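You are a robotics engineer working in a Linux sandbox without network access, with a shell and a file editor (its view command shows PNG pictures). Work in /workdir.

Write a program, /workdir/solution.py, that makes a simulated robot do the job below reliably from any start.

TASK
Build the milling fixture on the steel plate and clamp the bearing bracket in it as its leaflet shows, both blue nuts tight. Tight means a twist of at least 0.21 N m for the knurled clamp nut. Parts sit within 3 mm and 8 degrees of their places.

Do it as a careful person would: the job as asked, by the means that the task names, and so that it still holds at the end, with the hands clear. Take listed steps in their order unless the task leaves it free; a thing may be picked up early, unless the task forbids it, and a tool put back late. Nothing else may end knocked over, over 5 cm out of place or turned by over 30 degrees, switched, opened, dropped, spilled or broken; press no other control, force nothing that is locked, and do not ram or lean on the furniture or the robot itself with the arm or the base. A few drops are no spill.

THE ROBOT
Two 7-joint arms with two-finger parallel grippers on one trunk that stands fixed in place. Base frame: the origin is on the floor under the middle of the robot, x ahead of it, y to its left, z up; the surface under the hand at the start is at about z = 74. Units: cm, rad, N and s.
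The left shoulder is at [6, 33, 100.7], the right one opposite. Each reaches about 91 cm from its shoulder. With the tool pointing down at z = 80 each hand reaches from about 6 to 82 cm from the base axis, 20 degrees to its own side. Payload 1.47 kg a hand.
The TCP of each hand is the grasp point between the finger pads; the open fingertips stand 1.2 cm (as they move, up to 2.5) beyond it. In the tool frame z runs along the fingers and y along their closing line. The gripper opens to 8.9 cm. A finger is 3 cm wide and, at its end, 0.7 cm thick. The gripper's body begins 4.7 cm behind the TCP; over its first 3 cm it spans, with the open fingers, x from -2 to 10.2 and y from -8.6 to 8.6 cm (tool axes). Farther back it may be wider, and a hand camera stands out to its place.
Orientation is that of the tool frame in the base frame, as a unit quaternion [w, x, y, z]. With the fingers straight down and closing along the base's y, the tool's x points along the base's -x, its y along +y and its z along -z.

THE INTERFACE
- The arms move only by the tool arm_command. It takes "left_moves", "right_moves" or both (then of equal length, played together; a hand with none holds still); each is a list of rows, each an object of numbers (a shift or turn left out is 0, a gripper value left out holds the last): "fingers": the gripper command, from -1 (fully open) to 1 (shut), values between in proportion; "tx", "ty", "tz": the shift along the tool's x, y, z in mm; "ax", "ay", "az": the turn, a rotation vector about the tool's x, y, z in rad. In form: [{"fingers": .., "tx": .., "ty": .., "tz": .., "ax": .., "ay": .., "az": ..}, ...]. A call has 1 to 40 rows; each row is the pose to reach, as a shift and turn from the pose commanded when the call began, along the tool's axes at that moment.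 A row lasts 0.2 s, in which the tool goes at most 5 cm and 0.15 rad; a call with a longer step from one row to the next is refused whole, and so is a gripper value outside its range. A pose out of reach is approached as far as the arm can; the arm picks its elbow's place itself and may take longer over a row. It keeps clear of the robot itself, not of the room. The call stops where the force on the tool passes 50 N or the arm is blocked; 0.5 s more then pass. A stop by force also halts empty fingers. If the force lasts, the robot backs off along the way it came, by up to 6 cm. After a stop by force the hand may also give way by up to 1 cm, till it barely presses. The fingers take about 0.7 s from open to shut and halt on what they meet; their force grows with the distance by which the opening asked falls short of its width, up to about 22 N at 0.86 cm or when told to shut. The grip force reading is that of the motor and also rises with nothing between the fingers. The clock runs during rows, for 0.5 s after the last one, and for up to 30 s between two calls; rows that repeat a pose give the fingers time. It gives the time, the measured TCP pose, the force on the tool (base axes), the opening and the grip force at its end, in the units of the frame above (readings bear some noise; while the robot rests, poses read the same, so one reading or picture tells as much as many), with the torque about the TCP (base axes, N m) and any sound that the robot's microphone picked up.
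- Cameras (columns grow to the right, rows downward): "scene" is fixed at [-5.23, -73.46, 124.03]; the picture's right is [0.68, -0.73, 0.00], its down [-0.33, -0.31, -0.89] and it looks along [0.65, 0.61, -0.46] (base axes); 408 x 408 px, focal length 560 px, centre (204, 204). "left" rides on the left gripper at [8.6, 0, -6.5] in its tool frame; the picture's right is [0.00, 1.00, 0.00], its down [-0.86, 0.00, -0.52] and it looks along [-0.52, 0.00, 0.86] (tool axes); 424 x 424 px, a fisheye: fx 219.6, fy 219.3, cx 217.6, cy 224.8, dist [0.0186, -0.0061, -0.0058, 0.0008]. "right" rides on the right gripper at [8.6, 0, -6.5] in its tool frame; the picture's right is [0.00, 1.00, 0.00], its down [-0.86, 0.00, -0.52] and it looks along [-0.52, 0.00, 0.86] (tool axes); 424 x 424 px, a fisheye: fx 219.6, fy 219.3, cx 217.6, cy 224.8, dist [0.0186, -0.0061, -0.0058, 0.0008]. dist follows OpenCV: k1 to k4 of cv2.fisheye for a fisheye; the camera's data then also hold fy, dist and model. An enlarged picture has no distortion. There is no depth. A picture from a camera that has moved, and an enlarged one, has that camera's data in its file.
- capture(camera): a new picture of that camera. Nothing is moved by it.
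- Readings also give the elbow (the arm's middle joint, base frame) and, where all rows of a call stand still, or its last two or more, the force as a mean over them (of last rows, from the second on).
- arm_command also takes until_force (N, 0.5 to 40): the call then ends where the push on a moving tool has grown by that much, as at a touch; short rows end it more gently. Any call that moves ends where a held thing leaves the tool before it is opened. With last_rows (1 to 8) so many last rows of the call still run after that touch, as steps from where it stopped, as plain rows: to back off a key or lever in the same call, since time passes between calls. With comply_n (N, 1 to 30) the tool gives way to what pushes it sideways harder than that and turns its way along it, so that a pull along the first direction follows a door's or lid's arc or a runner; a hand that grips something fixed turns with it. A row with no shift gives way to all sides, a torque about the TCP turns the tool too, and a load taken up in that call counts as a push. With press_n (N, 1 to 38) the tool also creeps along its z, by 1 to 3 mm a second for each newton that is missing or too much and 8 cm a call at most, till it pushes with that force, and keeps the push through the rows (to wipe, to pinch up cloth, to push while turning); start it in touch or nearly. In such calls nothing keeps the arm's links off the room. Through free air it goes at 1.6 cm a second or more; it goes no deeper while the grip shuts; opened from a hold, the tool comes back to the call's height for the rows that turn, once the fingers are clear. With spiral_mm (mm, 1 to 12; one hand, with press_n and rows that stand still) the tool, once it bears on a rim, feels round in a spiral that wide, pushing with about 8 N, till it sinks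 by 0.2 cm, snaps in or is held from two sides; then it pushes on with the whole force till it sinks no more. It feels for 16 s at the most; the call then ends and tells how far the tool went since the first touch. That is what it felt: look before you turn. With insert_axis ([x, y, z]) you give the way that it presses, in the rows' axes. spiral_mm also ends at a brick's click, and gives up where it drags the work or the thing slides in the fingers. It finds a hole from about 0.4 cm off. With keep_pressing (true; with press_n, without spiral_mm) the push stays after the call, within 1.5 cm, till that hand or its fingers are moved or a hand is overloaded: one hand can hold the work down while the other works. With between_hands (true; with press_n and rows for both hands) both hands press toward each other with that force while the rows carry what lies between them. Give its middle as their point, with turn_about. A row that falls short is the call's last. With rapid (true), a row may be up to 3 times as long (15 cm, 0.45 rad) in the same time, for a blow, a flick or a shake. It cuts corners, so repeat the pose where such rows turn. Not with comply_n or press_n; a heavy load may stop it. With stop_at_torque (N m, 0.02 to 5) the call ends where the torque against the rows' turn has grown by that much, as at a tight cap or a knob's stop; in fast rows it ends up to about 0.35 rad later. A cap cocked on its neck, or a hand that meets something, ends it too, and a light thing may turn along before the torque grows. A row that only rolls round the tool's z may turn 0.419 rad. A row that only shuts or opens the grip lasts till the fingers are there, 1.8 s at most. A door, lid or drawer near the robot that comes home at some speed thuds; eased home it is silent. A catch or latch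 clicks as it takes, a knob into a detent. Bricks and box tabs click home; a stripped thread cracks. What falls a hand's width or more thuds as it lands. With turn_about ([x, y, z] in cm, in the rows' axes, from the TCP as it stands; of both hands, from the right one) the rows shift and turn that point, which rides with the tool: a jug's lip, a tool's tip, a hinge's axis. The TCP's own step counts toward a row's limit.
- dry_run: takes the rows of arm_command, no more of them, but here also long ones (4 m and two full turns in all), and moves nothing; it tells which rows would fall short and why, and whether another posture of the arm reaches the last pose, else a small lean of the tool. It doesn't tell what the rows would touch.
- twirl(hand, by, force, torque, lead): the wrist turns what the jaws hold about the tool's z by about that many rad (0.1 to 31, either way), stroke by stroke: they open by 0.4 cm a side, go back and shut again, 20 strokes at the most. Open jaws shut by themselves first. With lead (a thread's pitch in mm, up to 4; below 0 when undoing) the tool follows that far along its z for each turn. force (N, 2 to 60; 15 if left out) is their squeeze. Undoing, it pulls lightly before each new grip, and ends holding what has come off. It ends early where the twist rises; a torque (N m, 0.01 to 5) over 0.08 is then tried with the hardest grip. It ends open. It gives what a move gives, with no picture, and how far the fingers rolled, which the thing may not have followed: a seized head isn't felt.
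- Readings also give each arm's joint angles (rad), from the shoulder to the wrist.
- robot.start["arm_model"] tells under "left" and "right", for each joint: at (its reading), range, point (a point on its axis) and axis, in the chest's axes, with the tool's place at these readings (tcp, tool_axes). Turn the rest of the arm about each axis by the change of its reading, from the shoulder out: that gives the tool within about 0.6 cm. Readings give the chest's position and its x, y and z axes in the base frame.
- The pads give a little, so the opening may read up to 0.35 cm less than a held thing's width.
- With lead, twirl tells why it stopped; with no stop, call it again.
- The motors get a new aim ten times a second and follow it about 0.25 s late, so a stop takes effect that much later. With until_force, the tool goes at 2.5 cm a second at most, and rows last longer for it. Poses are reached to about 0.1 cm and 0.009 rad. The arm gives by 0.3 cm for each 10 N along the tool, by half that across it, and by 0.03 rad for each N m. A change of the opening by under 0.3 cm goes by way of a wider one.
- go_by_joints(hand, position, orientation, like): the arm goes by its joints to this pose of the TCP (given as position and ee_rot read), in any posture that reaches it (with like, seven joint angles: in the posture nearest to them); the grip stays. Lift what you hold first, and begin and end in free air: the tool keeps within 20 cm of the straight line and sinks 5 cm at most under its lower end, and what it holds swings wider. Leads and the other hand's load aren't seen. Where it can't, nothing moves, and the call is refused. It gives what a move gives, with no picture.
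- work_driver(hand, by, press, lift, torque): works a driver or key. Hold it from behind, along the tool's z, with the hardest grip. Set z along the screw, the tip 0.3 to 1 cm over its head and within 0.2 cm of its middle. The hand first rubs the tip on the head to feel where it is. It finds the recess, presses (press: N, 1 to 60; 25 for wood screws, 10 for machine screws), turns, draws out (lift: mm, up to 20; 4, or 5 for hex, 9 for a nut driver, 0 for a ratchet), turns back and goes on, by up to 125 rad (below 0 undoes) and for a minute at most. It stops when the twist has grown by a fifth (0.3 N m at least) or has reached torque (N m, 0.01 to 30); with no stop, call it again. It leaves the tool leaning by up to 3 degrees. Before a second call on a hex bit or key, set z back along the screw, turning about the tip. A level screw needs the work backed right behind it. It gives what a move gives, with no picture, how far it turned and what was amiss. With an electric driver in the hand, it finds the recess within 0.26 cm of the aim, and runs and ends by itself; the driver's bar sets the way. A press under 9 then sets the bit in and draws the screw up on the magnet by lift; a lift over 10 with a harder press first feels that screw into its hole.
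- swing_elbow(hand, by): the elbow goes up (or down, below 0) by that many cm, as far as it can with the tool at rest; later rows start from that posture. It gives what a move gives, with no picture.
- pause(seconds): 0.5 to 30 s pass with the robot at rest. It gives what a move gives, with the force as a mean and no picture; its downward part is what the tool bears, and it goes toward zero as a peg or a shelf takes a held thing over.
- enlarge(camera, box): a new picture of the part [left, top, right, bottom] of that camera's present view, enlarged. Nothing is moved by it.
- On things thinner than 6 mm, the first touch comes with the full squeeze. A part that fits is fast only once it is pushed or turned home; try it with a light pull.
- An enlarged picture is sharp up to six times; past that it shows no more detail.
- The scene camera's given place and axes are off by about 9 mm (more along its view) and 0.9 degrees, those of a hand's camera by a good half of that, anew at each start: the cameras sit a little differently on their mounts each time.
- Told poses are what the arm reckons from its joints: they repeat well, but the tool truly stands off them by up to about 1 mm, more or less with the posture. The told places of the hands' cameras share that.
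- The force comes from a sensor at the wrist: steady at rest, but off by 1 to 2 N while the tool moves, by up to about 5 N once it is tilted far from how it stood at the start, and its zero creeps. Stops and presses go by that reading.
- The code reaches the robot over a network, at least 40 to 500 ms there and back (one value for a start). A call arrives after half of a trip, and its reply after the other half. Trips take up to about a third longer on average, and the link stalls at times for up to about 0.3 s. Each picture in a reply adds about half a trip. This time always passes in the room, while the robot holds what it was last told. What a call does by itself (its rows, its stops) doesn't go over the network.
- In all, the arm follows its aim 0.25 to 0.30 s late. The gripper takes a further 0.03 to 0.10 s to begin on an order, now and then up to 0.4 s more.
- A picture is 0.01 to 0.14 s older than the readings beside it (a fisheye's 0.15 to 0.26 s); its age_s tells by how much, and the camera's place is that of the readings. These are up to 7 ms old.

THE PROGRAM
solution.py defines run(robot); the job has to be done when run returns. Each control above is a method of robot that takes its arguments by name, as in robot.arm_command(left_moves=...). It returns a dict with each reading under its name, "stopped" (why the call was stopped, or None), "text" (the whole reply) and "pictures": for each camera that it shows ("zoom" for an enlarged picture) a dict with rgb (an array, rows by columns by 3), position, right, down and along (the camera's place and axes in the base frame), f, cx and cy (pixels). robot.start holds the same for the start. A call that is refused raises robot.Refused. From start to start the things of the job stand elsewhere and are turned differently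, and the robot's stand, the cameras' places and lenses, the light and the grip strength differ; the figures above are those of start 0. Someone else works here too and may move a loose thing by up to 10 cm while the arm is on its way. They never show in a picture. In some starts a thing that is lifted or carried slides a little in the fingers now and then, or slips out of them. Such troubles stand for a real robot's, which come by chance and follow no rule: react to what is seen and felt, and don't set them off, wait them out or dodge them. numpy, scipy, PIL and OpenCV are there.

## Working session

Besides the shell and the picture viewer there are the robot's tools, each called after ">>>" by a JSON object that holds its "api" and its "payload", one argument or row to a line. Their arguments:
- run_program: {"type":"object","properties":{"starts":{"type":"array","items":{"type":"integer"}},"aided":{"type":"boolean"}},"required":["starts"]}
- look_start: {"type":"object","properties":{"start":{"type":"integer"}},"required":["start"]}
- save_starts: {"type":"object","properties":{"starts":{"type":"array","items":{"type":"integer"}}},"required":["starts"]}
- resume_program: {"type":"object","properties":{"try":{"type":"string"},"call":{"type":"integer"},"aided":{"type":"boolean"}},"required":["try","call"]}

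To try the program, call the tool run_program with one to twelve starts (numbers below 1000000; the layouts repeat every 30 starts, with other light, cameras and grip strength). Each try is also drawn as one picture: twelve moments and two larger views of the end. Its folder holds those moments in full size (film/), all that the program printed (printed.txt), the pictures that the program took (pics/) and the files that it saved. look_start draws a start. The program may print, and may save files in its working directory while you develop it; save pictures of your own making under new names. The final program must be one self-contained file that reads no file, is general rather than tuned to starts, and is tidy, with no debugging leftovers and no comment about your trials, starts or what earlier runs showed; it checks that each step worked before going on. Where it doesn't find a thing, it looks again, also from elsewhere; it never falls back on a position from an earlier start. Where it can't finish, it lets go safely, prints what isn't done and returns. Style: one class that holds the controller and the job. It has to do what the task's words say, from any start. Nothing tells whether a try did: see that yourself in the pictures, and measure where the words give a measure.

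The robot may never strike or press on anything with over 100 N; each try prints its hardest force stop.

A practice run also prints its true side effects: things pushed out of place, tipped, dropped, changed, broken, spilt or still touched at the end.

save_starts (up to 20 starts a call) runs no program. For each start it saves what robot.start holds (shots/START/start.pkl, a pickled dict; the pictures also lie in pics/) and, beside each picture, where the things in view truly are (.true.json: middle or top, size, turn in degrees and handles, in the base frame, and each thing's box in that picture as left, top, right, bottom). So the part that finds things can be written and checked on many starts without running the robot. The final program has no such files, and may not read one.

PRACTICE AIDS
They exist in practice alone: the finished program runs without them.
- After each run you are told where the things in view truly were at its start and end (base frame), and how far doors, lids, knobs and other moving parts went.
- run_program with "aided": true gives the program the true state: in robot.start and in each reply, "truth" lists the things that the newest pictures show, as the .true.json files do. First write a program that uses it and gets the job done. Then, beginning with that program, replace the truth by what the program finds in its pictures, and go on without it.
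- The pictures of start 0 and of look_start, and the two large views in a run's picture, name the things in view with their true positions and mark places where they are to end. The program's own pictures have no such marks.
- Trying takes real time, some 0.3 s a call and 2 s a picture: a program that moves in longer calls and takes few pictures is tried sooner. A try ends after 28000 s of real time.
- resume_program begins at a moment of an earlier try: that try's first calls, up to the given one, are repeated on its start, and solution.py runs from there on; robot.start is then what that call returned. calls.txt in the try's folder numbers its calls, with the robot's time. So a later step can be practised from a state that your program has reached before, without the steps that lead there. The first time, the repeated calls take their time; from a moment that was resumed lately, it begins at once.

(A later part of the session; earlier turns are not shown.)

```bash
cd /workdir; cat dev/src/c_robot.py | sed -n 1,420p
```

```text
# ---------------------------------------------------------------- the controller and the job

ROW_KEYS = ("tx", "ty", "tz", "ax", "ay", "az")
SEARCH_ORDER = ("clamp nut", "heel post", "rest pad", "clamping strap", "bearing bracket", "thick washer", "locating pin")
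SURVEY = [(x, y) for i, x in enumerate((32, 16, 0, -16, -32)) for y in (-16, 6)[::(-1) ** i]]
SIDE_VIEWS = [(3, -5.5, 11), (3, 5.5, 11)]
FOUND, STILL_THERE = 0.37, 0.3
TIGHT, TIGHTEN_TO = 0.21, 0.32
THREAD_PITCH, THREAD_LENGTH, NUT_SEAT = 0.125, 0.78, PLATE_TOP + NUT_HEIGHT


class FixtureBuilder:
    """Drives the robot through the job. A step that does not work out raises RuntimeError and is tried afresh."""

    def __init__(self, robot):
        self.robot = robot
        self.readings = dict(robot.start)
        self.kit = make_kit()
        self.hand = "right"
        self.commanded = {hand: course_of(self.tool(hand), 0) for hand in SHOULDERS}
        self.mount = {hand: np.eye(4) for hand in SHOULDERS}
        self.white = {hand: np.ones(3) for hand in SHOULDERS}
        self.plate = frame((66, -4, PLATE_TOP), turn(z=-np.pi / 2))
        self.bench = with_pieces(np.full(MAP_SHAPE, TABLE, np.float32), [BOARD_BLOCK, RACK_BLOCK, PLATE.pieces[0]])
        self.floor = with_pieces(cv2.erode(self.bench, disc(2)), PEGS)
        self.backdrop = np.float32(TABLE + np.clip(2.4 * (map_points(0, 1)[..., 1] - 11.5), 0, 27))
        self.parts = []
        self.held = None
        self.last_seen = {}
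        self.barred = []
        self.awkward = []

    # ------------------------------------------------------------ moving

    def tool(self, hand=None):
        w, x, y, z = self.readings[(hand or self.hand) + "_ee_rot"]
        return frame(self.readings[(hand or self.hand) + "_position"], Rotation.from_quat([x, y, z, w]).as_matrix())

    def reading(self, name):
        return self.readings[f"{self.hand}_{name}"]

    def rows(self, courses):
        """The courses as rows of the arm's commands, with turns that run on smoothly past half a turn."""
        rows, last = [], np.zeros(3)
        for course in courses:
            step = invert(tool_pose(self.commanded[self.hand])) @ tool_pose(course)
            short = Rotation.from_matrix(step[:3, :3]).as_rotvec()
            long = short * (1 - 2 * np.pi / (np.linalg.norm(short) + 1e-9))
            last = short if np.linalg.norm(short - last) <= np.linalg.norm(long - last) else long
            rows.append(dict(zip(ROW_KEYS, np.r_[10 * step[:3, 3], last].tolist())))
        return rows

    def command(self, control, aim, **arguments):
        """Calls a control, keeps track of the course that the hand was last told, and tells whether it got to its aim."""
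        try:
            self.readings.update(control(**arguments))
        except self.robot.Refused as refusal:
            raise RuntimeError(f"a move was refused: {refusal}") from refusal
        measured = course_of(self.tool(), (self.commanded[self.hand][3] + aim[3]) / 2)
        usual = np.repeat([0.12, 0.012], 3)
        arrived = not self.readings["stopped"] and (np.abs(measured - aim) < 6 * usual).all()
        self.commanded[self.hand] = aim + 0.25 * np.clip(measured - aim, -usual, usual) if arrived else measured
        if self.held and self.reading("gripper_width") < 0.4:
            part, self.held = self.held, None
            self.lose(part, self.tool() @ part.grip)
            self.set_fingers(part.width + FINGER_PLAY)
            raise RuntimeError(f"the {part.kind.name} slipped out of the fingers")
        return arrived

    def play(self, courses, **options):
        """Runs the hand through the courses, one to a row. Tells whether it arrived."""
        for first in range(0, len(courses), 40):
            some = courses[first:first + 40]
            if not self.command(self.robot.arm_command, some[-1], **{self.hand + "_moves": self.rows(some)}, **options):
                return False
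        return True

    def glide(self, tool, pace=2.0, **options):
        """Goes straight to a nearby tool pose by pace cm a row."""
        start = self.commanded[self.hand]
        end = course_of(tool, start[3])
        return self.play(subdivide([start, end, end], pace, 0.1), **options)

    def set_fingers(self, width):
        row = {"fingers": float(np.clip(1 - 2 * width / FULL_OPENING, -1, 1))}
        self.command(self.robot.arm_command, self.commanded[self.hand], **{self.hand + "_moves": [row]})

    def reaches(self, waypoints):
        reply = self.robot.dry_run(**{self.hand + "_moves": self.rows(subdivide(waypoints, 30, 0.8)[:40])})
        return not reply.get(self.hand + " hand would fall short")

    def bearing(self, point):
        return np.arctan2(*(point - SHOULDERS[self.hand])[1::-1])

    def course_to(self, tool):
        return course_of(tool, self.bearing(tool[:3, 3]))

    def route(self, end):
        """Waypoints to a course: up, across where nothing stands in the way and the arm reaches, and down."""
        start = self.commanded[self.hand]
        points = np.vstack(hand_points(self.reading("gripper_width")))
        if self.held:
            points = np.vstack([points, apply(self.held.grip, self.held.kind.skin)])
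        layers = self.obstacles(self.held)

        def blocked(tools):
            return collides(layers, invert(self.plate) @ tools, points, 3)

        def moved(course, height, inward=0):
            return np.r_[course[:2] - turn(z=self.bearing(course[:3]))[:2, 0] * inward, max(course[2], height), course[3:]]

        rises = spaced(0, 25, 0.25)
        tops = [moved(course, course[2] + rises[blocked(np.array([raised(tool_pose(course), rise) for rise in rises])).argmin()])
                for course in (start, end)]
        for inward, lift in product((0, 4, 9, 15), (0, 1, 2, 3.5, 5, 8, 12, 17, 23)):
            across = [tops[0], *(moved(top, min(tops[0][2], tops[1][2]) + lift, inward) for top in tops), tops[1]]
            tools = np.array([tool_pose(course) for course in subdivide(across, 1.5, 0.1)])
            if np.isfinite(arm_strain(self.hand, tools, swing_limit=np.pi, slack=0.6)).all() and not blocked(tools).any():
                return [start, *across, end]
        return None

    def go(self, tool, onward=()):
        """Goes to a tool pose if the arm can get there and then to each onward pose. Else gives the pose that fails."""
        end = self.course_to(tool)
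        waypoints = self.route(end)
        later = [self.course_to(pose) for pose in onward]
        if waypoints is None or not self.reaches(waypoints + later):
            passed = sum(self.reaches(waypoints + later[:count]) for count in range(1, len(later))) if waypoints else 0
            return onward[passed] if onward else tool
        steps = subdivide(waypoints[:2], 2.5, 0.14) + subdivide(waypoints[1:-1], 4.5, 0.14)
        if not self.play(steps + subdivide([waypoints[-2], end, end], 2.5, 0.14)):
            raise RuntimeError("the hand was stopped on its way")
        if apart(self.tool(), tool) > 0.15:
            self.play([end] * 2)
        return None

    def travel(self, tool, hand, onward=()):
        """Takes a hand to a tool pose, with the other one out of the way. A pose that it cannot reach is barred."""
        if hand != self.hand:
            self.park()
            self.hand = hand
        failed = self.go(tool, onward)
        if failed is not None and self.elbow_astray() and not self.held:
            self.park()
            failed = self.go(tool, onward)
        if failed is not None:
            self.barred.append((hand, failed))
        return failed is None

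    def elbow_astray(self):
        return abs(self.reading("joint angles")[2]) > 0.6

    def unwind(self):
        """Takes the hand to its parking place by the joints, into the posture that leaves them the most room."""
        parked = PARKED[self.hand]
        x, y, z, w = Rotation.from_matrix(tool_pose(parked)[:3, :3]).as_quat().tolist()
        self.commanded[self.hand] = parked
        try:
            self.command(self.robot.go_by_joints, parked, hand=self.hand, position=parked[:3].tolist(),
                         orientation=[w, x, y, z], like=ELBOW_UP)
        except RuntimeError:
            self.commanded[self.hand] = self.course_to(self.tool())

    def parked(self):
        return apart(self.tool(), tool_pose(PARKED[self.hand])) < 2

    def park(self):
        if not self.parked() and self.go(tool_pose(PARKED[self.hand])) is not None:
            for rise, inward in ((4, 0), (8, 12)):
                back = turn(z=self.bearing(self.tool()[:3, 3])) @ [-inward, 0, rise]
                self.glide(frame(back) @ self.tool())
        if self.elbow_astray() or not self.parked():
            self.unwind()
        if not self.parked():
            raise RuntimeError("the hand found no way back")

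    # ------------------------------------------------------------ what stands where

    def pieces(self, parts):
        return [apply(part.pose, piece) for part in parts for piece in part.kind.shape.pieces]

    def obstacles(self, without=None):
        others = self.pieces(part for part in self.parts if part is not without)
        pieces = [NEXT_BENCH, *UPRIGHTS, *(apply(invert(self.plate), piece) for piece in others)]
        return with_margins(with_pieces(np.maximum(self.bench, self.backdrop), pieces))

    def effort(self, hand, tools):
        cost = arm_strain(hand, tools)
        for barred_hand, barred in self.barred:
            if barred_hand == hand:
                alike = np.einsum("nij,ij->n", tools[:, :3, :3], barred[:3, :3]) > 1 + 2 * np.cos(0.3)
                cost[alike & (np.linalg.norm(tools[:, :3, 3] - barred[:3, 3], axis=1) < 3)] = np.inf
        return cost

    def clearance_cost(self, layers, tools, width):
        """Nothing where the hand has room to hold and let go this width, more where it is tight, infinite if too tight."""
        tools = invert(self.plate) @ tools
        cost = np.zeros(len(tools))
        hands = map(hand_points, (width + FINGER_PLAY, width))
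        for (fingers, body), (extra, penalty) in product(hands, ((0, np.inf), (1, 0.4))):
            levels = np.repeat([extra, 1 + extra], [len(fingers), len(body)])
            still = np.flatnonzero(np.isfinite(cost))
            cost[still[collides(layers, tools[still], np.vstack([fingers, body]), levels)]] += penalty
        return cost

    def heights_over_floor(self, kind, axes, middles):
        """How high each point of a part's skin would be over the bench, for each of these places of its middle."""
        points = apply(invert(self.plate), middles[..., None, :] + kind.skin @ axes.T)
        return points[..., 2] - self.floor[map_cells(points)]

    def loose(self, kind):
        return [part for part in self.parts if part.kind is kind and not part.placed]

    def missing(self, kind):
        return len(kind.places) - sum(part.kind is kind for part in self.parts)

    def lose(self, part, pose):
        self.parts = [other for other in self.parts if other is not part]
        self.last_seen[part.kind.name] = pose[:3, 3]

    # ------------------------------------------------------------ looking

    def look(self, point, radius):
        """An enlarged picture of what lies within radius of a point, by the working hand's camera."""
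        lens = self.robot.start["pictures"][self.hand]
        x, y, z = apply(invert(self.tool() @ CAMERA @ self.mount[self.hand]), point)
        off_axis = np.hypot(x, y) + 1e-9
        middle = np.array([lens["cx"], lens["cy"]]) + lens["f"] * np.arctan2(off_axis, z) * np.array([x, y]) / off_axis
        half = max(35, lens["f"] * np.arctan(radius / np.hypot(off_axis, z)))
        box = np.clip(np.r_[middle - half, middle + half], 0, lens["rgb"].shape[0]).astype(int).tolist()
        picture = self.robot.enlarge(camera=self.hand, box=box)["pictures"]["zoom"]
        return make_view(picture, self.tool(), self.reading("gripper_width"), self.mount[self.hand], self.white[self.hand])

    def view_from(self, point, offset, pitch, radius, hand=None, heading=None, swing=0.0):
        """Looks at a point with the tool as nearly as it can at this pitch and with the point at this offset from it."""
        layers = self.obstacles()
        options = lattice(np.arange(0, 1.01, 0.1), (1, 1.25, 1.5), (0, -0.3, 0.3, -0.7, 0.7, -1.3, 1.3))
        wish = np.abs(options - [pitch, 1, 0]) @ [3, 3, 1.5]
        choices = []
        for side in [hand] if hand else SHOULDERS:
            ahead = np.arctan2(*(point - SHOULDERS[side])[1::-1]) + swing if heading is None else heading
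            tools = np.array([tool_pose([*point, ahead + aside, tilt, 0]) @ frame(-scale * np.array(offset))
                              for tilt, scale, aside in options])
            costs = wish + self.effort(side, tools) + 0.8 * (side != self.hand) + 0.05 * abs(point[1] - SHOULDERS[side][1])
            costs[collides(layers, invert(self.plate) @ tools, np.vstack(hand_points(FULL_OPENING)), 3)] = np.inf
            choices += [(cost, side, tool) for cost, tool in zip(costs, tools) if np.isfinite(cost)]
        for _, side, tool in sorted(choices, key=lambda choice: choice[0])[:30]:
            if np.isfinite(self.effort(side, tool[None])[0]) and self.travel(tool, side):
                return self.look(point, radius)
        raise RuntimeError("no hand can get a view of that place")

    def find_plate(self):
        for x, y in ((48, -12), (52, -22), (52, 0)):
            end = np.array([x, y, 104, 0, 0.3, 0])
            self.play(subdivide([self.commanded[self.hand], end, end], 4.5, 0.14))
            middle = np.array([x + 18, y + 8, PLATE_TOP])
            view = overhead(self.look(middle, 32), middle, 36)
            pose, shown = plate_in(view, frame(middle, self.plate[:3, :3]), 24, np.radians(np.arange(-21, 22, 3)))
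            if shown > 0.6:
                self.plate = frame((*pose[:2, 3], PLATE_TOP), turn(z=np.arctan2(pose[1, 0], pose[0, 0])))
                return
        raise RuntimeError("the plate was not found")

    def calibrate_camera(self, hand):
        views = [self.view_from(self.plate[:3, 3], offset, pitch, 13, hand, swing=swing) for offset, pitch, swing in (
            ((1, 0, 14), 0.1, 0.7), ((0, 0, 18), 0.3, 0), ((2, 0, 13), 0.8, 0), ((1, 0, 14), 0.1, -0.7))]
        self.plate, self.mount[hand] = calibrate(views, self.plate)
        steel = apply(self.plate, lattice(range(-11, 12, 2), (-3, 3), [0]))[None]
        colours = np.vstack([sample(view.rgb, to_pixels(view, steel))[0] for view in views]) + 1
        self.white[hand] = self.white[hand] * np.median(colours / colours[:, 1:2], 0)

    def plate_as_seen(self):
        """The plate's pose by the camera where it is now, which takes out the arm's own errors."""
        view = self.look(self.plate[:3, 3], 15)
        guesses = (self.plate, plate_in(view, self.plate, 1.5)[0])
        starts = [frame((*guess[:2, 3], PLATE_TOP), self.plate[:3, :3]) for guess in guesses]
        return best_supported([view], PLATE, [
            fit([view], PLATE, start, [0.2, 0.2, 0.1, 0.004, 0.004, 0.008], (0.4, 0.3, 0.2, 0.12, 0.08)) for start in starts])

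    def survey(self, spots):
        """Views from above of spots given in the plate's frame."""
        return [self.view_from(apply(self.plate, (x, y, BOARD)), (0, 0, 22), 0.3, 14.5, heading=0) for x, y in spots]

    def take_stock(self, views, kinds, patience, thorough=False, doubting=False):
        """Takes a close look at what the views hint at, till no part of these kinds is missing.
        When doubting, also at what was taken for a loose part of another kind."""
        open_ground = cv2.dilate(self.backdrop, disc(2)) <= TABLE
        for kind in sorted(kinds, key=lambda kind: SEARCH_ORDER.index(kind.name)):
            known = self.pieces(part for part in self.parts if part.placed or part.kind is kind or not doubting)
            spots = sightings(views, self.plate, kind, known, open_ground, thorough)[:self.missing(kind) + patience]
            for point in sorted((apply(self.plate, spot) for spot in spots), key=self.was_awkward):
                if self.missing(kind):
                    self.identify(kind, self.over_bench(point))

    def was_awkward(self, point):
        return any(np.linalg.norm((point - other)[:2]) < 2.5 for other in self.awkward)

    def over_bench(self, point):
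        return np.r_[point[:2], PLATE_TOP + self.bench[map_cells(apply(invert(self.plate), point))] + 1]

    def identify(self, kind, point):
        """Looks at a spot from two sides, and notes the part if one of this kind lies there."""
        for _ in range(2):
            views = [self.view_from(point, SIDE_VIEWS[0], 0, kind.radius + 2)]
            views.append(self.view_from(point, SIDE_VIEWS[1], self.commanded[self.hand][4], kind.radius + 2, self.hand))
            pose = self.recognise(views, kind, point)
            shown = clarity(views, kind, pose)
            if shown < STILL_THERE or np.linalg.norm(pose[:3, 3] - point) < 1.4:
                break
            point = pose[:3, 3]
        rivals = [part for part in self.parts if apart(pose, part.pose) < (0.8 if part.placed else 1.3)
                  or part.kind.shape.inside(apply(invert(part.pose) @ pose, 0.5 * kind.skin)).mean() > 0.25]
        if shown > FOUND and all(shown > rival.shown and not rival.placed for rival in rivals):
            for rival in rivals:
                self.lose(rival, rival.pose)
            self.parts.append(Record(kind=kind, pose=pose, shown=shown, placed=False, twist=0.0))

    def recognise(self, views, kind, point):
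        """The pose near a point in which a part of this kind best explains the views, rather resting than floating."""
        def plausible(gap):
            return np.interp(gap, (-0.45, -0.25, 0.3, 0.5), (0, 1, 1, 0.65))

        def weigh(axes):
            return plausible(self.heights_over_floor(kind, axes, point + level).min(1)[:, None] + rises).ravel()

        def gaps(pose):
            return self.heights_over_floor(kind, pose[:3, :3], pose[:3, 3])

        def merit(pose):
            evidence = support(views, kind.shape, pose) - CHANCE + COLOUR_WEIGHT * contrast(views, kind, pose)
            return evidence.sum() * plausible(gaps(pose).min())

        detail = min(14, 36 / kind.radius)
        reach = 1.2 + kind.radius / 3
        level, rises = lattice(*[spaced(-reach, reach, 1.4 / detail)] * 2, [0]), spaced(-2.4, 3.4, 0.2)
        shifts = (level[:, None] + rises[:, None] * UP).reshape(-1, 3)
        turns = [self.plate[:3, :3] @ axes for axes in kind.turns]
        poses = [fit(views, kind.shape, guess, [0.4] * 3 + [0.15] * 3, np.array([3.5, 2.8, 1.7, 1.1, 0.7]) * first)
                 for guess in likely_poses(views, kind.shape, point, turns, shifts, 6, detail, weigh, kind.colour)
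                 for first in (1 / detail, 0.5 / detail)]
        pose = max(poses, key=merit)
        if abs(pose[2, 2]) > np.cos(0.6):
            axes = turn(z=np.arctan2(pose[1, 0], pose[0, 0])) @ (np.eye(3) if pose[2, 2] > 0 else TOOL_DOWN)
            flat = fit(views, kind.shape, frame(pose[:3, 3], axes), [0.3, 0.3, 0.3, 1e-4, 1e-4, 0.05], (0.15, 0.08, 0.05))
            if support(views, kind.shape, flat).mean() > 0.88 * support(views, kind.shape, pose).mean():
                pose = flat
        gap = gaps(pose)
        on_one_level = np.ptp(gap - apply(pose, kind.skin)[:, 2]) < 0.01
        return raised(pose, -gap.min()) if on_one_level and abs(gap.min()) < 0.35 else pose

    def search(self, kind, place):
        """Looks for a part of a kind: round where one was last, at the place that it was meant for, then all over."""
        point = self.last_seen.pop(kind.name, None)
        if point is not None:
            x, y, _ = apply(invert(self.plate), point)
            spots = [(x + dx, np.clip(y + dy, -18, 7)) for dx, dy in ((-5, -5), (5, 1))]
            self.take_stock(self.survey(spots), [kind], patience=2, thorough=True)
            for spot in (apply(self.plate, place[:3, 3]), self.over_bench(point)):
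                if self.missing(kind):
                    self.identify(kind, spot)
        for doubting, (dx, dy) in enumerate(((7, 5), (-5, -3))):
            if not self.loose(kind):
                self.take_stock(self.survey([(x + dx, y + dy) for x, y in SURVEY]), [kind], 7, True, doubting)

    # ------------------------------------------------------------ planning

    def over_stroke(self, costs, stroke):
        """For costs of evenly spaced spins, the worst within a clockwise stroke from each."""
        steps = round(stroke * costs.shape[-1] / (2 * np.pi))
        return np.max([np.roll(costs, step, -1) for step in range(steps + 1)], 0)

    def grasp_costs(self, hand, kind, pose, layers, stroke=0.0):
        """For a part at this pose, the cost of each grasp of its kind and the tool pose that has it."""
        grasps = kind.grasps
        tools = pose @ kind.alike[None] @ grasps.tools[:, None]
        costs = self.effort(hand, tools.reshape(-1, 4, 4)).reshape(tools.shape[:2])
        costs += 3 * tools[..., 2, 1] ** 2 + 20 * np.abs(kind.alike[:, 2, 1])
        for width in np.unique(grasps.widths):
            open_to = np.isfinite(costs) & (grasps.widths == width)[:, None]
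            costs[open_to] += self.clearance_cost(layers, tools[open_to], width)
        costs = self.over_stroke(costs, stroke)
        return Record(costs=costs.min(1), tools=tools[np.arange(len(costs)), costs.argmin(1)])

    def grasp_tables(self, part, pose, layers, stroke=0.0):
        return {hand: self.grasp_costs(hand, part.kind, pose, layers, stroke) for hand in SHOULDERS}

    def link(self, part, source, target):
        """The cheapest hand and grasp that suit two poses of a part."""
        grasps = part.kind.grasps
        totals = {hand: source[hand].costs + target[hand].costs + grasps.costs + 0.2 * (hand != self.hand)
                  for hand in SHOULDERS}
        hand = min(totals, key=lambda side: totals[side].min())
        best = totals[hand].argmin()
        return Record(cost=totals[hand][best], part=part, hand=hand, grasp=grasps.tools[best], width=grasps.widths[best],
                      tool=source[hand].tools[best], target=target[hand].tools[best], rest=None)

    def resting_poses(self, part):
        """Where a part can be set down on the board to be taken afresh: the upright poses, and those on its side."""
        kind = part.kind
        free = np.uint8(self.obstacles(part)[0] < BOARD + 0.2) * np.uint8(self.bench == BOARD)
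        spots = lattice(range(-16, 17, 2), (-11, -13, -15), [0])
        room = CELL * cv2.distanceTransform(free, cv2.DIST_L2, 5)[map_cells(spots)]
        spot = spots[np.argmax(np.minimum(room, kind.radius + 3) - 0.03 * np.abs(apply(self.plate, spots)[:, 1]))]
        headings = [turn(z=heading) for heading in np.radians(np.arange(0, 360, 45))]
        return [[self.plate @ frame(spot + UP * (BOARD - (kind.points @ axes[2]).min()), axes) for axes in attitudes]
                for attitudes in (headings[:1 if kind.round else 8], [axes @ turn(x=np.pi / 2) for axes in headings])]

    def plan_for(self, part, goal):
        """The first move of a part toward its goal: straight there if that is easy, else to a resting place.
        Where the fingers cannot get low enough to lay it on its side, it is let go from a little above."""
        layers = self.obstacles(part)
        here, there = self.grasp_tables(part, part.pose, layers), self.grasp_tables(part, goal, layers, part.kind.stroke)
        best = self.link(part, here, there)
        upright, lying = self.resting_poses(part)
        onward = [(0, there)]
        for rests, drops, worth in ((upright, [0], 4), (lying, (0, 0.4, 0.8, 1.2), 9)):
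            for rest in rests if best.cost > worth else []:
                between = self.grasp_tables(part, rest, layers)
                remaining = 1 + min(30, *(cost + self.link(part, between, tables).cost for cost, tables in onward))
                if rests is upright:
```

```bash
cd /workdir; sed -n 420,831p dev/src/c_robot.py
```

```text
                if rests is upright:
                    onward.append((remaining, between))
                for drop in drops:
                    if remaining + 4 * drop < best.cost:
                        step = self.link(part, here, self.grasp_tables(part, raised(rest, drop), layers) if drop else between)
                        step.cost, step.rest = step.cost + remaining + 4 * drop, raised(rest, drop)
                        best = min(best, step, key=lambda option: option.cost)
        return best

    def plan(self, kind, place):
        """The next move toward filling a place, if there is one: which part, by which hand and grasp, and where to."""
        steps = [self.plan_for(part, raised(self.plate @ place, kind.gap)) for part in self.loose(kind)]
        return min((step for step in steps if np.isfinite(step.cost)), key=lambda step: step.cost, default=None)

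    # ------------------------------------------------------------ taking and placing

    def drag(self, part):
        """Draws a part toward open ground with the shut fingertips pressed on its top, if a hand can get there."""
        skin, layers = apply(part.pose, part.kind.skin), self.obstacles(part)
        top = skin[skin[:, 2] > skin[:, 2].max() - 0.15].mean(0)
        shares = spaced(0, 1, 0.25)

        def hindrance(way):
            swept = apply(invert(self.plate), skin + shares[:, None, None] * way + 0.4 * UP)
            rubbing = (swept[..., 2] < layers[(0, *map_cells(swept))]).mean()
            return 100 * rubbing + np.linalg.norm(swept[-1].mean(0) - (0, -12, BOARD))

        way = min(ring((0, 0, 0), 4, 1.5)[:, :3], key=hindrance)
        tools = np.array([tool_pose([*top, heading, pitch, 0]) @ frame((1.3, 0, -fingertip(0)))
                          for heading, pitch in lattice(spaced(-2, 2, 0.2), spaced(0.2, 1, 0.1))])
        paths = [frame(share * way) @ tools for share in shares]
        room = sum(self.clearance_cost(layers, path, 0) for path in paths)
        costs = [(cost, hand, tool) for hand in SHOULDERS
                 for cost, tool in zip(room + sum(self.effort(hand, path) for path in paths), tools) if np.isfinite(cost)]
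        for _, hand, tool in sorted(costs, key=lambda choice: choice[0])[:12]:
            if self.travel(raised(tool, 3), hand, [tool, frame(way) @ tool]):
                self.set_fingers(0)
                if not self.glide(raised(tool, -0.6), 0.15, until_force=3):
                    self.glide(frame(way) @ self.tool(), 0.2, press_n=4, insert_axis=self.downward())
                self.glide(raised(self.tool(), 3), 0.8)
                self.set_fingers(FULL_OPENING / 2)
                return

    def downward(self):
        return (-UP @ self.tool()[:3, :3]).tolist()

    def reach_for(self, step):
        """Puts the open fingers round a part, aiming by a last look. Gives the way back, or None if the part is gone."""
        part, kind = step.part, step.part.kind
        closing = step.tool[:3, 1]
        away = UP - closing[2] * closing
        lowest = apply(step.tool, hand_points(step.width)[0])[:, 2].min()
        back = frame(away * max(apply(part.pose, kind.points)[:, 2].max() + 1.2 - lowest, 2.5) / away[2])
        if not self.travel(back @ step.tool, step.hand, [step.tool, step.target]):
            raise RuntimeError(f"the arm cannot take the {kind.name} that way")
        self.set_fingers(step.width + FINGER_PLAY)
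        view = self.look(part.pose[:3, 3], kind.radius + 1.2)
        seen = locate(view, kind.shape, part.pose, [0.2, 0.2, 0.04, 0.01, 0.01, 0.01 if kind.round else 0.03])
        if apart(seen, part.pose) > 0.7 or clarity([view], kind, seen) < STILL_THERE:
            return None
        tool = seen @ invert(part.pose) @ step.tool
        part.pose, part.width = seen, step.width
        self.glide(back @ tool)
        if not self.glide(tool, 0.4, until_force=6) and apart(self.tool(), tool) > 0.25:
            self.barred.append((self.hand, step.tool))
            self.glide(back @ tool)
            return None
        part.grip = invert(self.tool()) @ tool @ invert(step.grasp)
        return back @ tool

    def pick(self, step):
        part = step.part
        above = self.reach_for(step)
        if above is None:
            self.lose(part, part.pose)
            raise RuntimeError(f"the {part.kind.name} is not as it was")
        self.set_fingers(0)
        if abs(self.reading("gripper_width") - step.width + 0.05) > 0.35:
            self.set_fingers(step.width + FINGER_PLAY)
            self.glide(above)
            self.lose(part, part.pose)
            raise RuntimeError(f"the fingers missed the {part.kind.name}")
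        self.held, part.origin = part, self.tool() @ part.grip
        part.grip[1, 3] = 0
        if not self.glide(above, 0.5, until_force=12):
            self.let_go(part)
            part.placed = any(apart(part.pose, self.plate @ place) < 1.2 for place in part.kind.places if part.kind.stroke)
            if not part.placed:
                self.barred.append((self.hand, step.tool))
                self.lose(part, part.pose)
            raise RuntimeError(f"the {part.kind.name} is held fast")

    def check_hold(self):
        """Sees how the part really sits in the fingers, and tells how far that is from what was thought."""
        part, kind, tool = self.held, self.held.kind, self.tool()
        expected = tool @ part.grip
        view = self.look(expected[:3, 3], kind.radius + 1.2)
        turns = [(0, angle, 0) for angle in np.radians(np.arange(-42, 43, 6))]
        poses = [locate(view, kind.shape, raised(expected, -slide), [0.1, 0.08, 0.08, 0.005, 0.03, 0.005], tool[:3, :3])
                 for slide in (0, 0.4, 0.8)]
        poses.append(locate(view, kind.shape, expected, [0.4, 0.08, 0.3, 0.005, 0.05, 0.005], tool[:3, :3], turns))
        shown = np.array([clarity([view], kind, pose) for pose in poses])
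        if shown.max() < 0.2:
            raise RuntimeError(f"the {kind.name} does not show in the fingers")
        part.pose = poses[np.argmax(shown - [0, 0.06, 0.06, 0.12])]
        part.grip = invert(tool) @ part.pose
        return np.abs(apply(part.pose, kind.skin) - apply(expected, kind.skin)).max()

    def carry(self, goal, height, stroke=0.0):
        """Brings the held part to this height over its goal, and gives the goal as turned to suit the hand."""
        part, kind = self.held, self.held.kind
        alike = spins(72) if kind.round else kind.alike
        tools = goal @ alike @ invert(part.grip)
        layers = self.obstacles(part)
        room = np.minimum(*(self.clearance_cost(layers, raised(tools, rise), part.width) + 8 * rise for rise in (0, 0.25)))
        for _ in range(5):
            costs = self.over_stroke(self.effort(self.hand, tools) + room + 20 * np.abs(alike[:, 2, 1]), stroke)
            best = costs.argmin()
            if np.isfinite(costs[best]) and self.travel(raised(tools[best], height), self.hand, [tools[best]]):
                return goal @ alike[best]
        raise RuntimeError(f"the arm cannot bring the {kind.name} there")

    def hover(self, goal, height, stroke=0.0):
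        """Like carry, but comes anew if the part turns out to have slid in the fingers."""
        for _ in range(3):
            turned_goal = self.carry(goal, height, stroke)
            if self.check_hold() < 0.35:
                break
        return turned_goal

    def aim(self, goal):
        """The tool pose that puts the held part at the goal, with as little turning as its shape allows."""
        part = self.held
        if part.kind.round:
            between = goal[:3, :3].T @ self.tool()[:3, :3] @ part.grip[:3, :3]
            goal = goal @ frame(axes=turn(z=np.arctan2(between[1, 0] - between[0, 1], between[0, 0] + between[1, 1])))
        return goal @ invert(part.grip)

    def let_go(self, part):
        self.held = None
        self.set_fingers(part.width + FINGER_PLAY)
        lowest = apply(self.tool(), hand_points(part.width)[0])[:, 2].min()
        self.glide(raised(self.tool(), max(apply(part.pose, part.kind.points)[:, 2].max() + 1.2 - lowest, 2)), 0.8)

    def set_down(self, rest, watching=True):
        """Puts the held part down on the bench, and looks how it has come to lie."""
        part = self.held
        rest = self.hover(rest, 1.5) if watching else self.carry(rest, 1.5)
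        tool = self.aim(rest)
        self.glide(raised(tool, 0.5 if watching else 1.5))
        self.glide(raised(tool, -0.5), 0.06, until_force=3)
        part.pose = self.tool() @ part.grip
        self.let_go(part)
        self.lose(part, part.pose)
        self.identify(part.kind, self.over_bench(part.pose[:3, 3]))

    def insert(self, place):
        """Puts the held part in its place on the plate, or starts it on its thread."""
        part, kind = self.held, self.held.kind
        entry = kind.entry - kind.gap
        for attempt in range(4):
            goal = self.hover(raised(self.plate @ place, kind.gap), entry + 0.8, kind.stroke)
            goal = self.plate_as_seen() @ invert(self.plate) @ goal
            tool = self.aim(goal)
            home = tool[2, 3] + (THREAD_LENGTH + 0.2 if kind.stroke else 0.25 + 0.6 * kind.gap + 2 * slant(goal))
            self.glide(raised(tool, entry + 0.4))
            self.glide(raised(tool, -0.3), 0.12, until_force=4 if kind.stroke else 6)
            if attempt and self.tool()[2, 3] > home:
                self.feel_in()
            if self.tool()[2, 3] < home + 0.1 * bool(kind.stroke) and (not kind.stroke or self.start_thread(part)):
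                part.pose = raised(self.plate @ place, THREAD_LENGTH if kind.stroke else 0)
                self.let_go(part)
                part.placed = self.shows_in_place(part)
                if part.placed:
                    return
                self.lose(part, part.pose)
                raise RuntimeError(f"the {kind.name} does not show in its place")
            self.glide(raised(self.tool(), tool[2, 3] + entry + 0.8 - self.tool()[2, 3]), 0.4)
        raise RuntimeError(f"the {kind.name} did not go home")

    def feel_in(self):
        self.play([self.commanded[self.hand]] * 3, press_n=9, spiral_mm=4, insert_axis=self.downward())
        self.commanded[self.hand] = course_of(self.tool(), self.commanded[self.hand][3])

    def shows_in_place(self, part):
        """Whether a part shows where it was put, if need be from other sides."""
        point, radius = part.pose[:3, 3], part.kind.radius + 1.2
        for offset in (None, *SIDE_VIEWS):
            view = self.view_from(point, offset, 0, radius, self.hand) if offset else self.look(point, radius)
            seen = locate(view, part.kind.shape, part.pose, [0.14, 0.14, 0.05, 0.02, 0.02, 0.03])
            if apart(seen, part.pose) < 0.45 and clarity([view], part.kind, seen) > STILL_THERE:
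                return True
        return False

    # ------------------------------------------------------------ the nuts

    def round_nut(self, nut, headings):
        """Courses with the tool at these headings round a nut's axis, as it now stands to the nut."""
        return [np.r_[nut.pose[:3, 3] + turn(z=heading) @ nut.arm, heading, nut.lean] for heading in headings]

    def take_bearings(self, nut):
        course = self.commanded[self.hand]
        nut.arm, nut.lean = turn(z=-course[3]) @ (course[:3] - nut.pose[:3, 3]), course[4:]

    def swing(self, nut, heading, pace=0.14, **options):
        """Turns the hand round a nut's axis to a heading. Tells whether it got there."""
        start = self.commanded[self.hand][3]
        headings = np.linspace(start, heading, int(abs(heading - start) / pace) + 2)
        return self.play(self.round_nut(nut, headings), **options, **({"rapid": True} if pace > 0.15 else {}))

    def stroke_limits(self, nut):
        """The first and last heading of the longest stroke that the arm can make from here round a nut."""
        now = self.commanded[self.hand]
        headings = now[3] + 0.1 * np.arange(-52, 53)
        tools = np.array([tool_pose(course) for course in self.round_nut(nut, headings)])
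        room = self.clearance_cost(self.obstacles(nut), raised(tools, 0.15), nut.width)
        stretches = np.cumsum(~np.isfinite(arm_strain(self.hand, tools) + room) & (headings != now[3]))
        free = headings[stretches == stretches[52]][1:]
        for trim in (0.05, 0.15, 0.25, 0.35):
            first, last = np.quantile(np.r_[free, now[3]], (1 - trim, trim))
            way = np.r_[np.linspace(now[3], first, 12), np.linspace(first, last, 20)]
            if first - last > 0.3 and self.reaches([now, *self.round_nut(nut, way)]):
                return first, last
        self.barred.append((self.hand, self.tool()))
        raise RuntimeError("the arm has no room to turn the nut")

    def load(self, nut):
        """The force on the tool, and the twist that it bears about a nut's axis."""
        force = np.array(self.reading("force"))
        return np.r_[force, self.reading("ft_torque")[2] + np.cross(self.tool()[:3, 3] - nut.pose[:3, 3], force)[2] / 100]

    def start_thread(self, nut):
        """Turns the held nut on the end of its stud under a light push, and tries by a light pull whether it has taken."""
        nut.pose = self.tool() @ nut.grip
        self.take_bearings(nut)
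        heading = self.commanded[self.hand][3] - nut.kind.stroke
        self.swing(nut, heading, press_n=4, insert_axis=self.downward(), stop_at_torque=0.2)
        self.commanded[self.hand] = course_of(self.tool(), heading)
        before = self.tool()
        self.glide(raised(before, 1.2), 0.08, until_force=7)
        return apart(self.tool(), before) < 0.4

    def torque_here(self, nut):
        return self.commanded[self.hand][3], self.load(nut)[3]

    def final_stroke(self, nut, first, last):
        """Turns a nut that is near its seat in small steps, up to the twist aimed at. Gives the most that it bore.
        The wrist's zero changes with the heading, so it is read with open fingers at both ends of the stroke."""
        def twists(readings, zeros):
            headings, torques = np.transpose(readings)
            return torques - np.interp(headings, *np.transpose(sorted(zeros)))

        zeros = [self.torque_here(nut)]
        self.swing(nut, min(first, zeros[0][0] + 1.2))
        zeros.append(self.torque_here(nut))
        self.set_fingers(0)
        readings = []
        for heading in np.arange(zeros[1][0], last, -0.035)[1:31]:
            self.swing(nut, heading)
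            readings.append(self.torque_here(nut))
            if twists(readings, zeros)[-1] > TIGHTEN_TO:
                break
        self.set_fingers(nut.width + FINGER_PLAY)
        self.sink(nut, zeros[1][0])
        return twists(readings, [zeros[1], self.torque_here(nut)]).max()

    def running_stroke(self, nut, first, last):
        """Turns a free nut by a whole stroke, quickly while it is far from its seat. Tells whether it has come snug.
        The force that goes with the grip shows how far the hand is off the nut's axis."""
        brisk = 0.3 if np.abs(nut.lean).max() < 0.05 else 0.14
        self.swing(nut, first, brisk)
        self.set_fingers(0)
        pace, torque = (brisk, 0.25) if nut.pose[2, 3] - NUT_SEAT > 0.28 else (0.14, 0.12)
        snug = not self.swing(nut, last, pace, stop_at_torque=torque)
        held = self.load(nut)
        self.set_fingers(nut.width + FINGER_PLAY)
        self.sink(nut, first)
        if not snug:
            nut.pose = frame((*np.clip(0.007 * (held - self.load(nut))[:2], -0.08, 0.08), 0)) @ nut.pose
        return snug

    def sink(self, nut, since):
        """Notes how far the nut has gone down its thread since the hand had that heading."""
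        travel = THREAD_PITCH * (since - self.commanded[self.hand][3]) / (2 * np.pi)
        nut.pose = raised(nut.pose, -np.clip(nut.pose[2, 3] - NUT_SEAT, 0, max(travel, 0)))

    def tighten(self, nut):
        """Screws a started nut down stroke by stroke, and tightens it."""
        rise = nut.pose[2, 3] - NUT_SEAT
        tables = self.grasp_tables(nut, raised(nut.pose, -rise), self.obstacles(nut), nut.kind.stroke)
        step = self.link(nut, tables, tables)
        step.tool = raised(step.tool, rise)
        if not np.isfinite(step.cost) or self.reach_for(step) is None:
            raise RuntimeError("the fingers did not get round the nut")
        self.take_bearings(nut)
        snug, nut.twist, good_strokes = nut.twist > 0.1, 0.0, 0
        try:
            for _ in range(60):
                if snug:
                    nut.twist = self.final_stroke(nut, *self.stroke_limits(nut))
                    snug, good_strokes = nut.twist > 0.1, good_strokes + (nut.twist > TIGHT + 0.04)
                else:
                    snug = self.running_stroke(nut, *self.stroke_limits(nut))
                if nut.twist > TIGHTEN_TO - 0.02 or good_strokes >= 3 and nut.twist > TIGHT + 0.04:
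                    break
        finally:
            self.let_go(nut)
        if nut.twist < TIGHT + 0.04:
            raise RuntimeError("the nut did not come tight")
        nut.pose = raised(nut.pose, NUT_SEAT - nut.pose[2, 3])
        if not self.shows_in_place(nut):
            raise RuntimeError("the nut does not show on its seat")

    # ------------------------------------------------------------ the job

    def empty_hand(self):
        """After a step that failed: puts down what the hand still holds, to be looked for afresh."""
        part = self.held
        upright, lying = self.resting_poses(part)
        for drop, rest in product((0, 0.5, 1.2), [*upright, part.origin, *lying]):
            if self.held:
                with suppress(RuntimeError):
                    self.set_down(raised(rest, drop), watching=False)
        if self.held:
            self.glide(raised(self.tool(), PLATE_TOP + TABLE - self.tool()[2, 3]), 0.3, until_force=3)
            part.pose = self.tool() @ part.grip
            self.let_go(part)
            self.lose(part, part.pose)

    def persist(self, tries, failure, step, *arguments):
        """Repeats a step while it raises or tells that there is more to do."""
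        for _ in range(tries):
            try:
                if not step(*arguments):
                    return
            except RuntimeError as trouble:
                print(f"Trying again: {trouble}.")
                if self.held:
                    with suppress(RuntimeError):
                        self.empty_hand()
        raise RuntimeError(failure)

    def try_otherwise(self, kind):
        """With no way to take a part: first has the whole bench searched afresh, and the next time drags the part."""
        self.barred = []
        for part in self.loose(kind):
            self.lose(part, part.pose)
            if self.was_awkward(part.pose[:3, 3]):
                self.drag(part)
            else:
                self.awkward.append(self.last_seen.pop(kind.name))

    def advance(self, kind, place):
        """Moves a part into a place, or nearer to it. Tells whether there is more to do."""
        if any(part.placed and part.kind is kind and apart(part.pose, self.plate @ place) < 1.2 for part in self.parts):
            return False
        if kind.name in self.last_seen and self.missing(kind) or not self.loose(kind):
            self.search(kind, place)
        step = self.plan(kind, place)
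        if step is None:
            self.try_otherwise(kind)
            raise RuntimeError(f"no {kind.name} was found that a hand can take")
        self.pick(step)
        if step.rest is None:
            self.insert(place)
        else:
            self.set_down(step.rest)
        return True

    def prepare(self):
        for self.hand in ("left", "right", "left", "right"):
            if not self.parked():
                self.unwind()
        self.find_plate()
        for hand in ("left", "right"):
            self.calibrate_camera(hand)
        views = self.survey(SURVEY)
        self.backdrop = backdrop(views, self.plate)
        self.take_stock(views, self.kit, patience=4)

    def nuts(self):
        return [part for part in self.parts if part.placed and part.kind.stroke]

    def report(self):
        for kind in self.kit:
            count = len(kind.places) - sum(part.placed for part in self.parts if part.kind is kind)
            if count:
                print(f"Not done: {count} x {kind.name} not in place.")
        twists = [nut.twist for nut in self.nuts()]
        print(f"Twist measured on the nuts (N m): {', '.join(f'{twist:.2f}' for twist in twists) or 'none'}.")
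        if sum(twist >= TIGHT for twist in twists) < len(STUDS):
            print("Not done: not both nuts are tight.")

    def build(self):
        try:
            self.persist(3, "the bench could not be surveyed", self.prepare)
            for kind in self.kit:
                for place in kind.places:
                    self.persist(14, f"a {kind.name} could not be put in its place", self.advance, kind, place)
            for nut in self.nuts() + self.nuts()[:1]:
                self.persist(4, "a nut could not be tightened", self.tighten, nut)
        except RuntimeError as trouble:
            print(f"Stopping: {trouble}.")
        try:
            self.persist(2, "a hand could not be parked", self.park)
        except RuntimeError as trouble:
            print(f"Not done: {trouble}.")
        self.report()


def run(robot):
    FixtureBuilder(robot).build()
```

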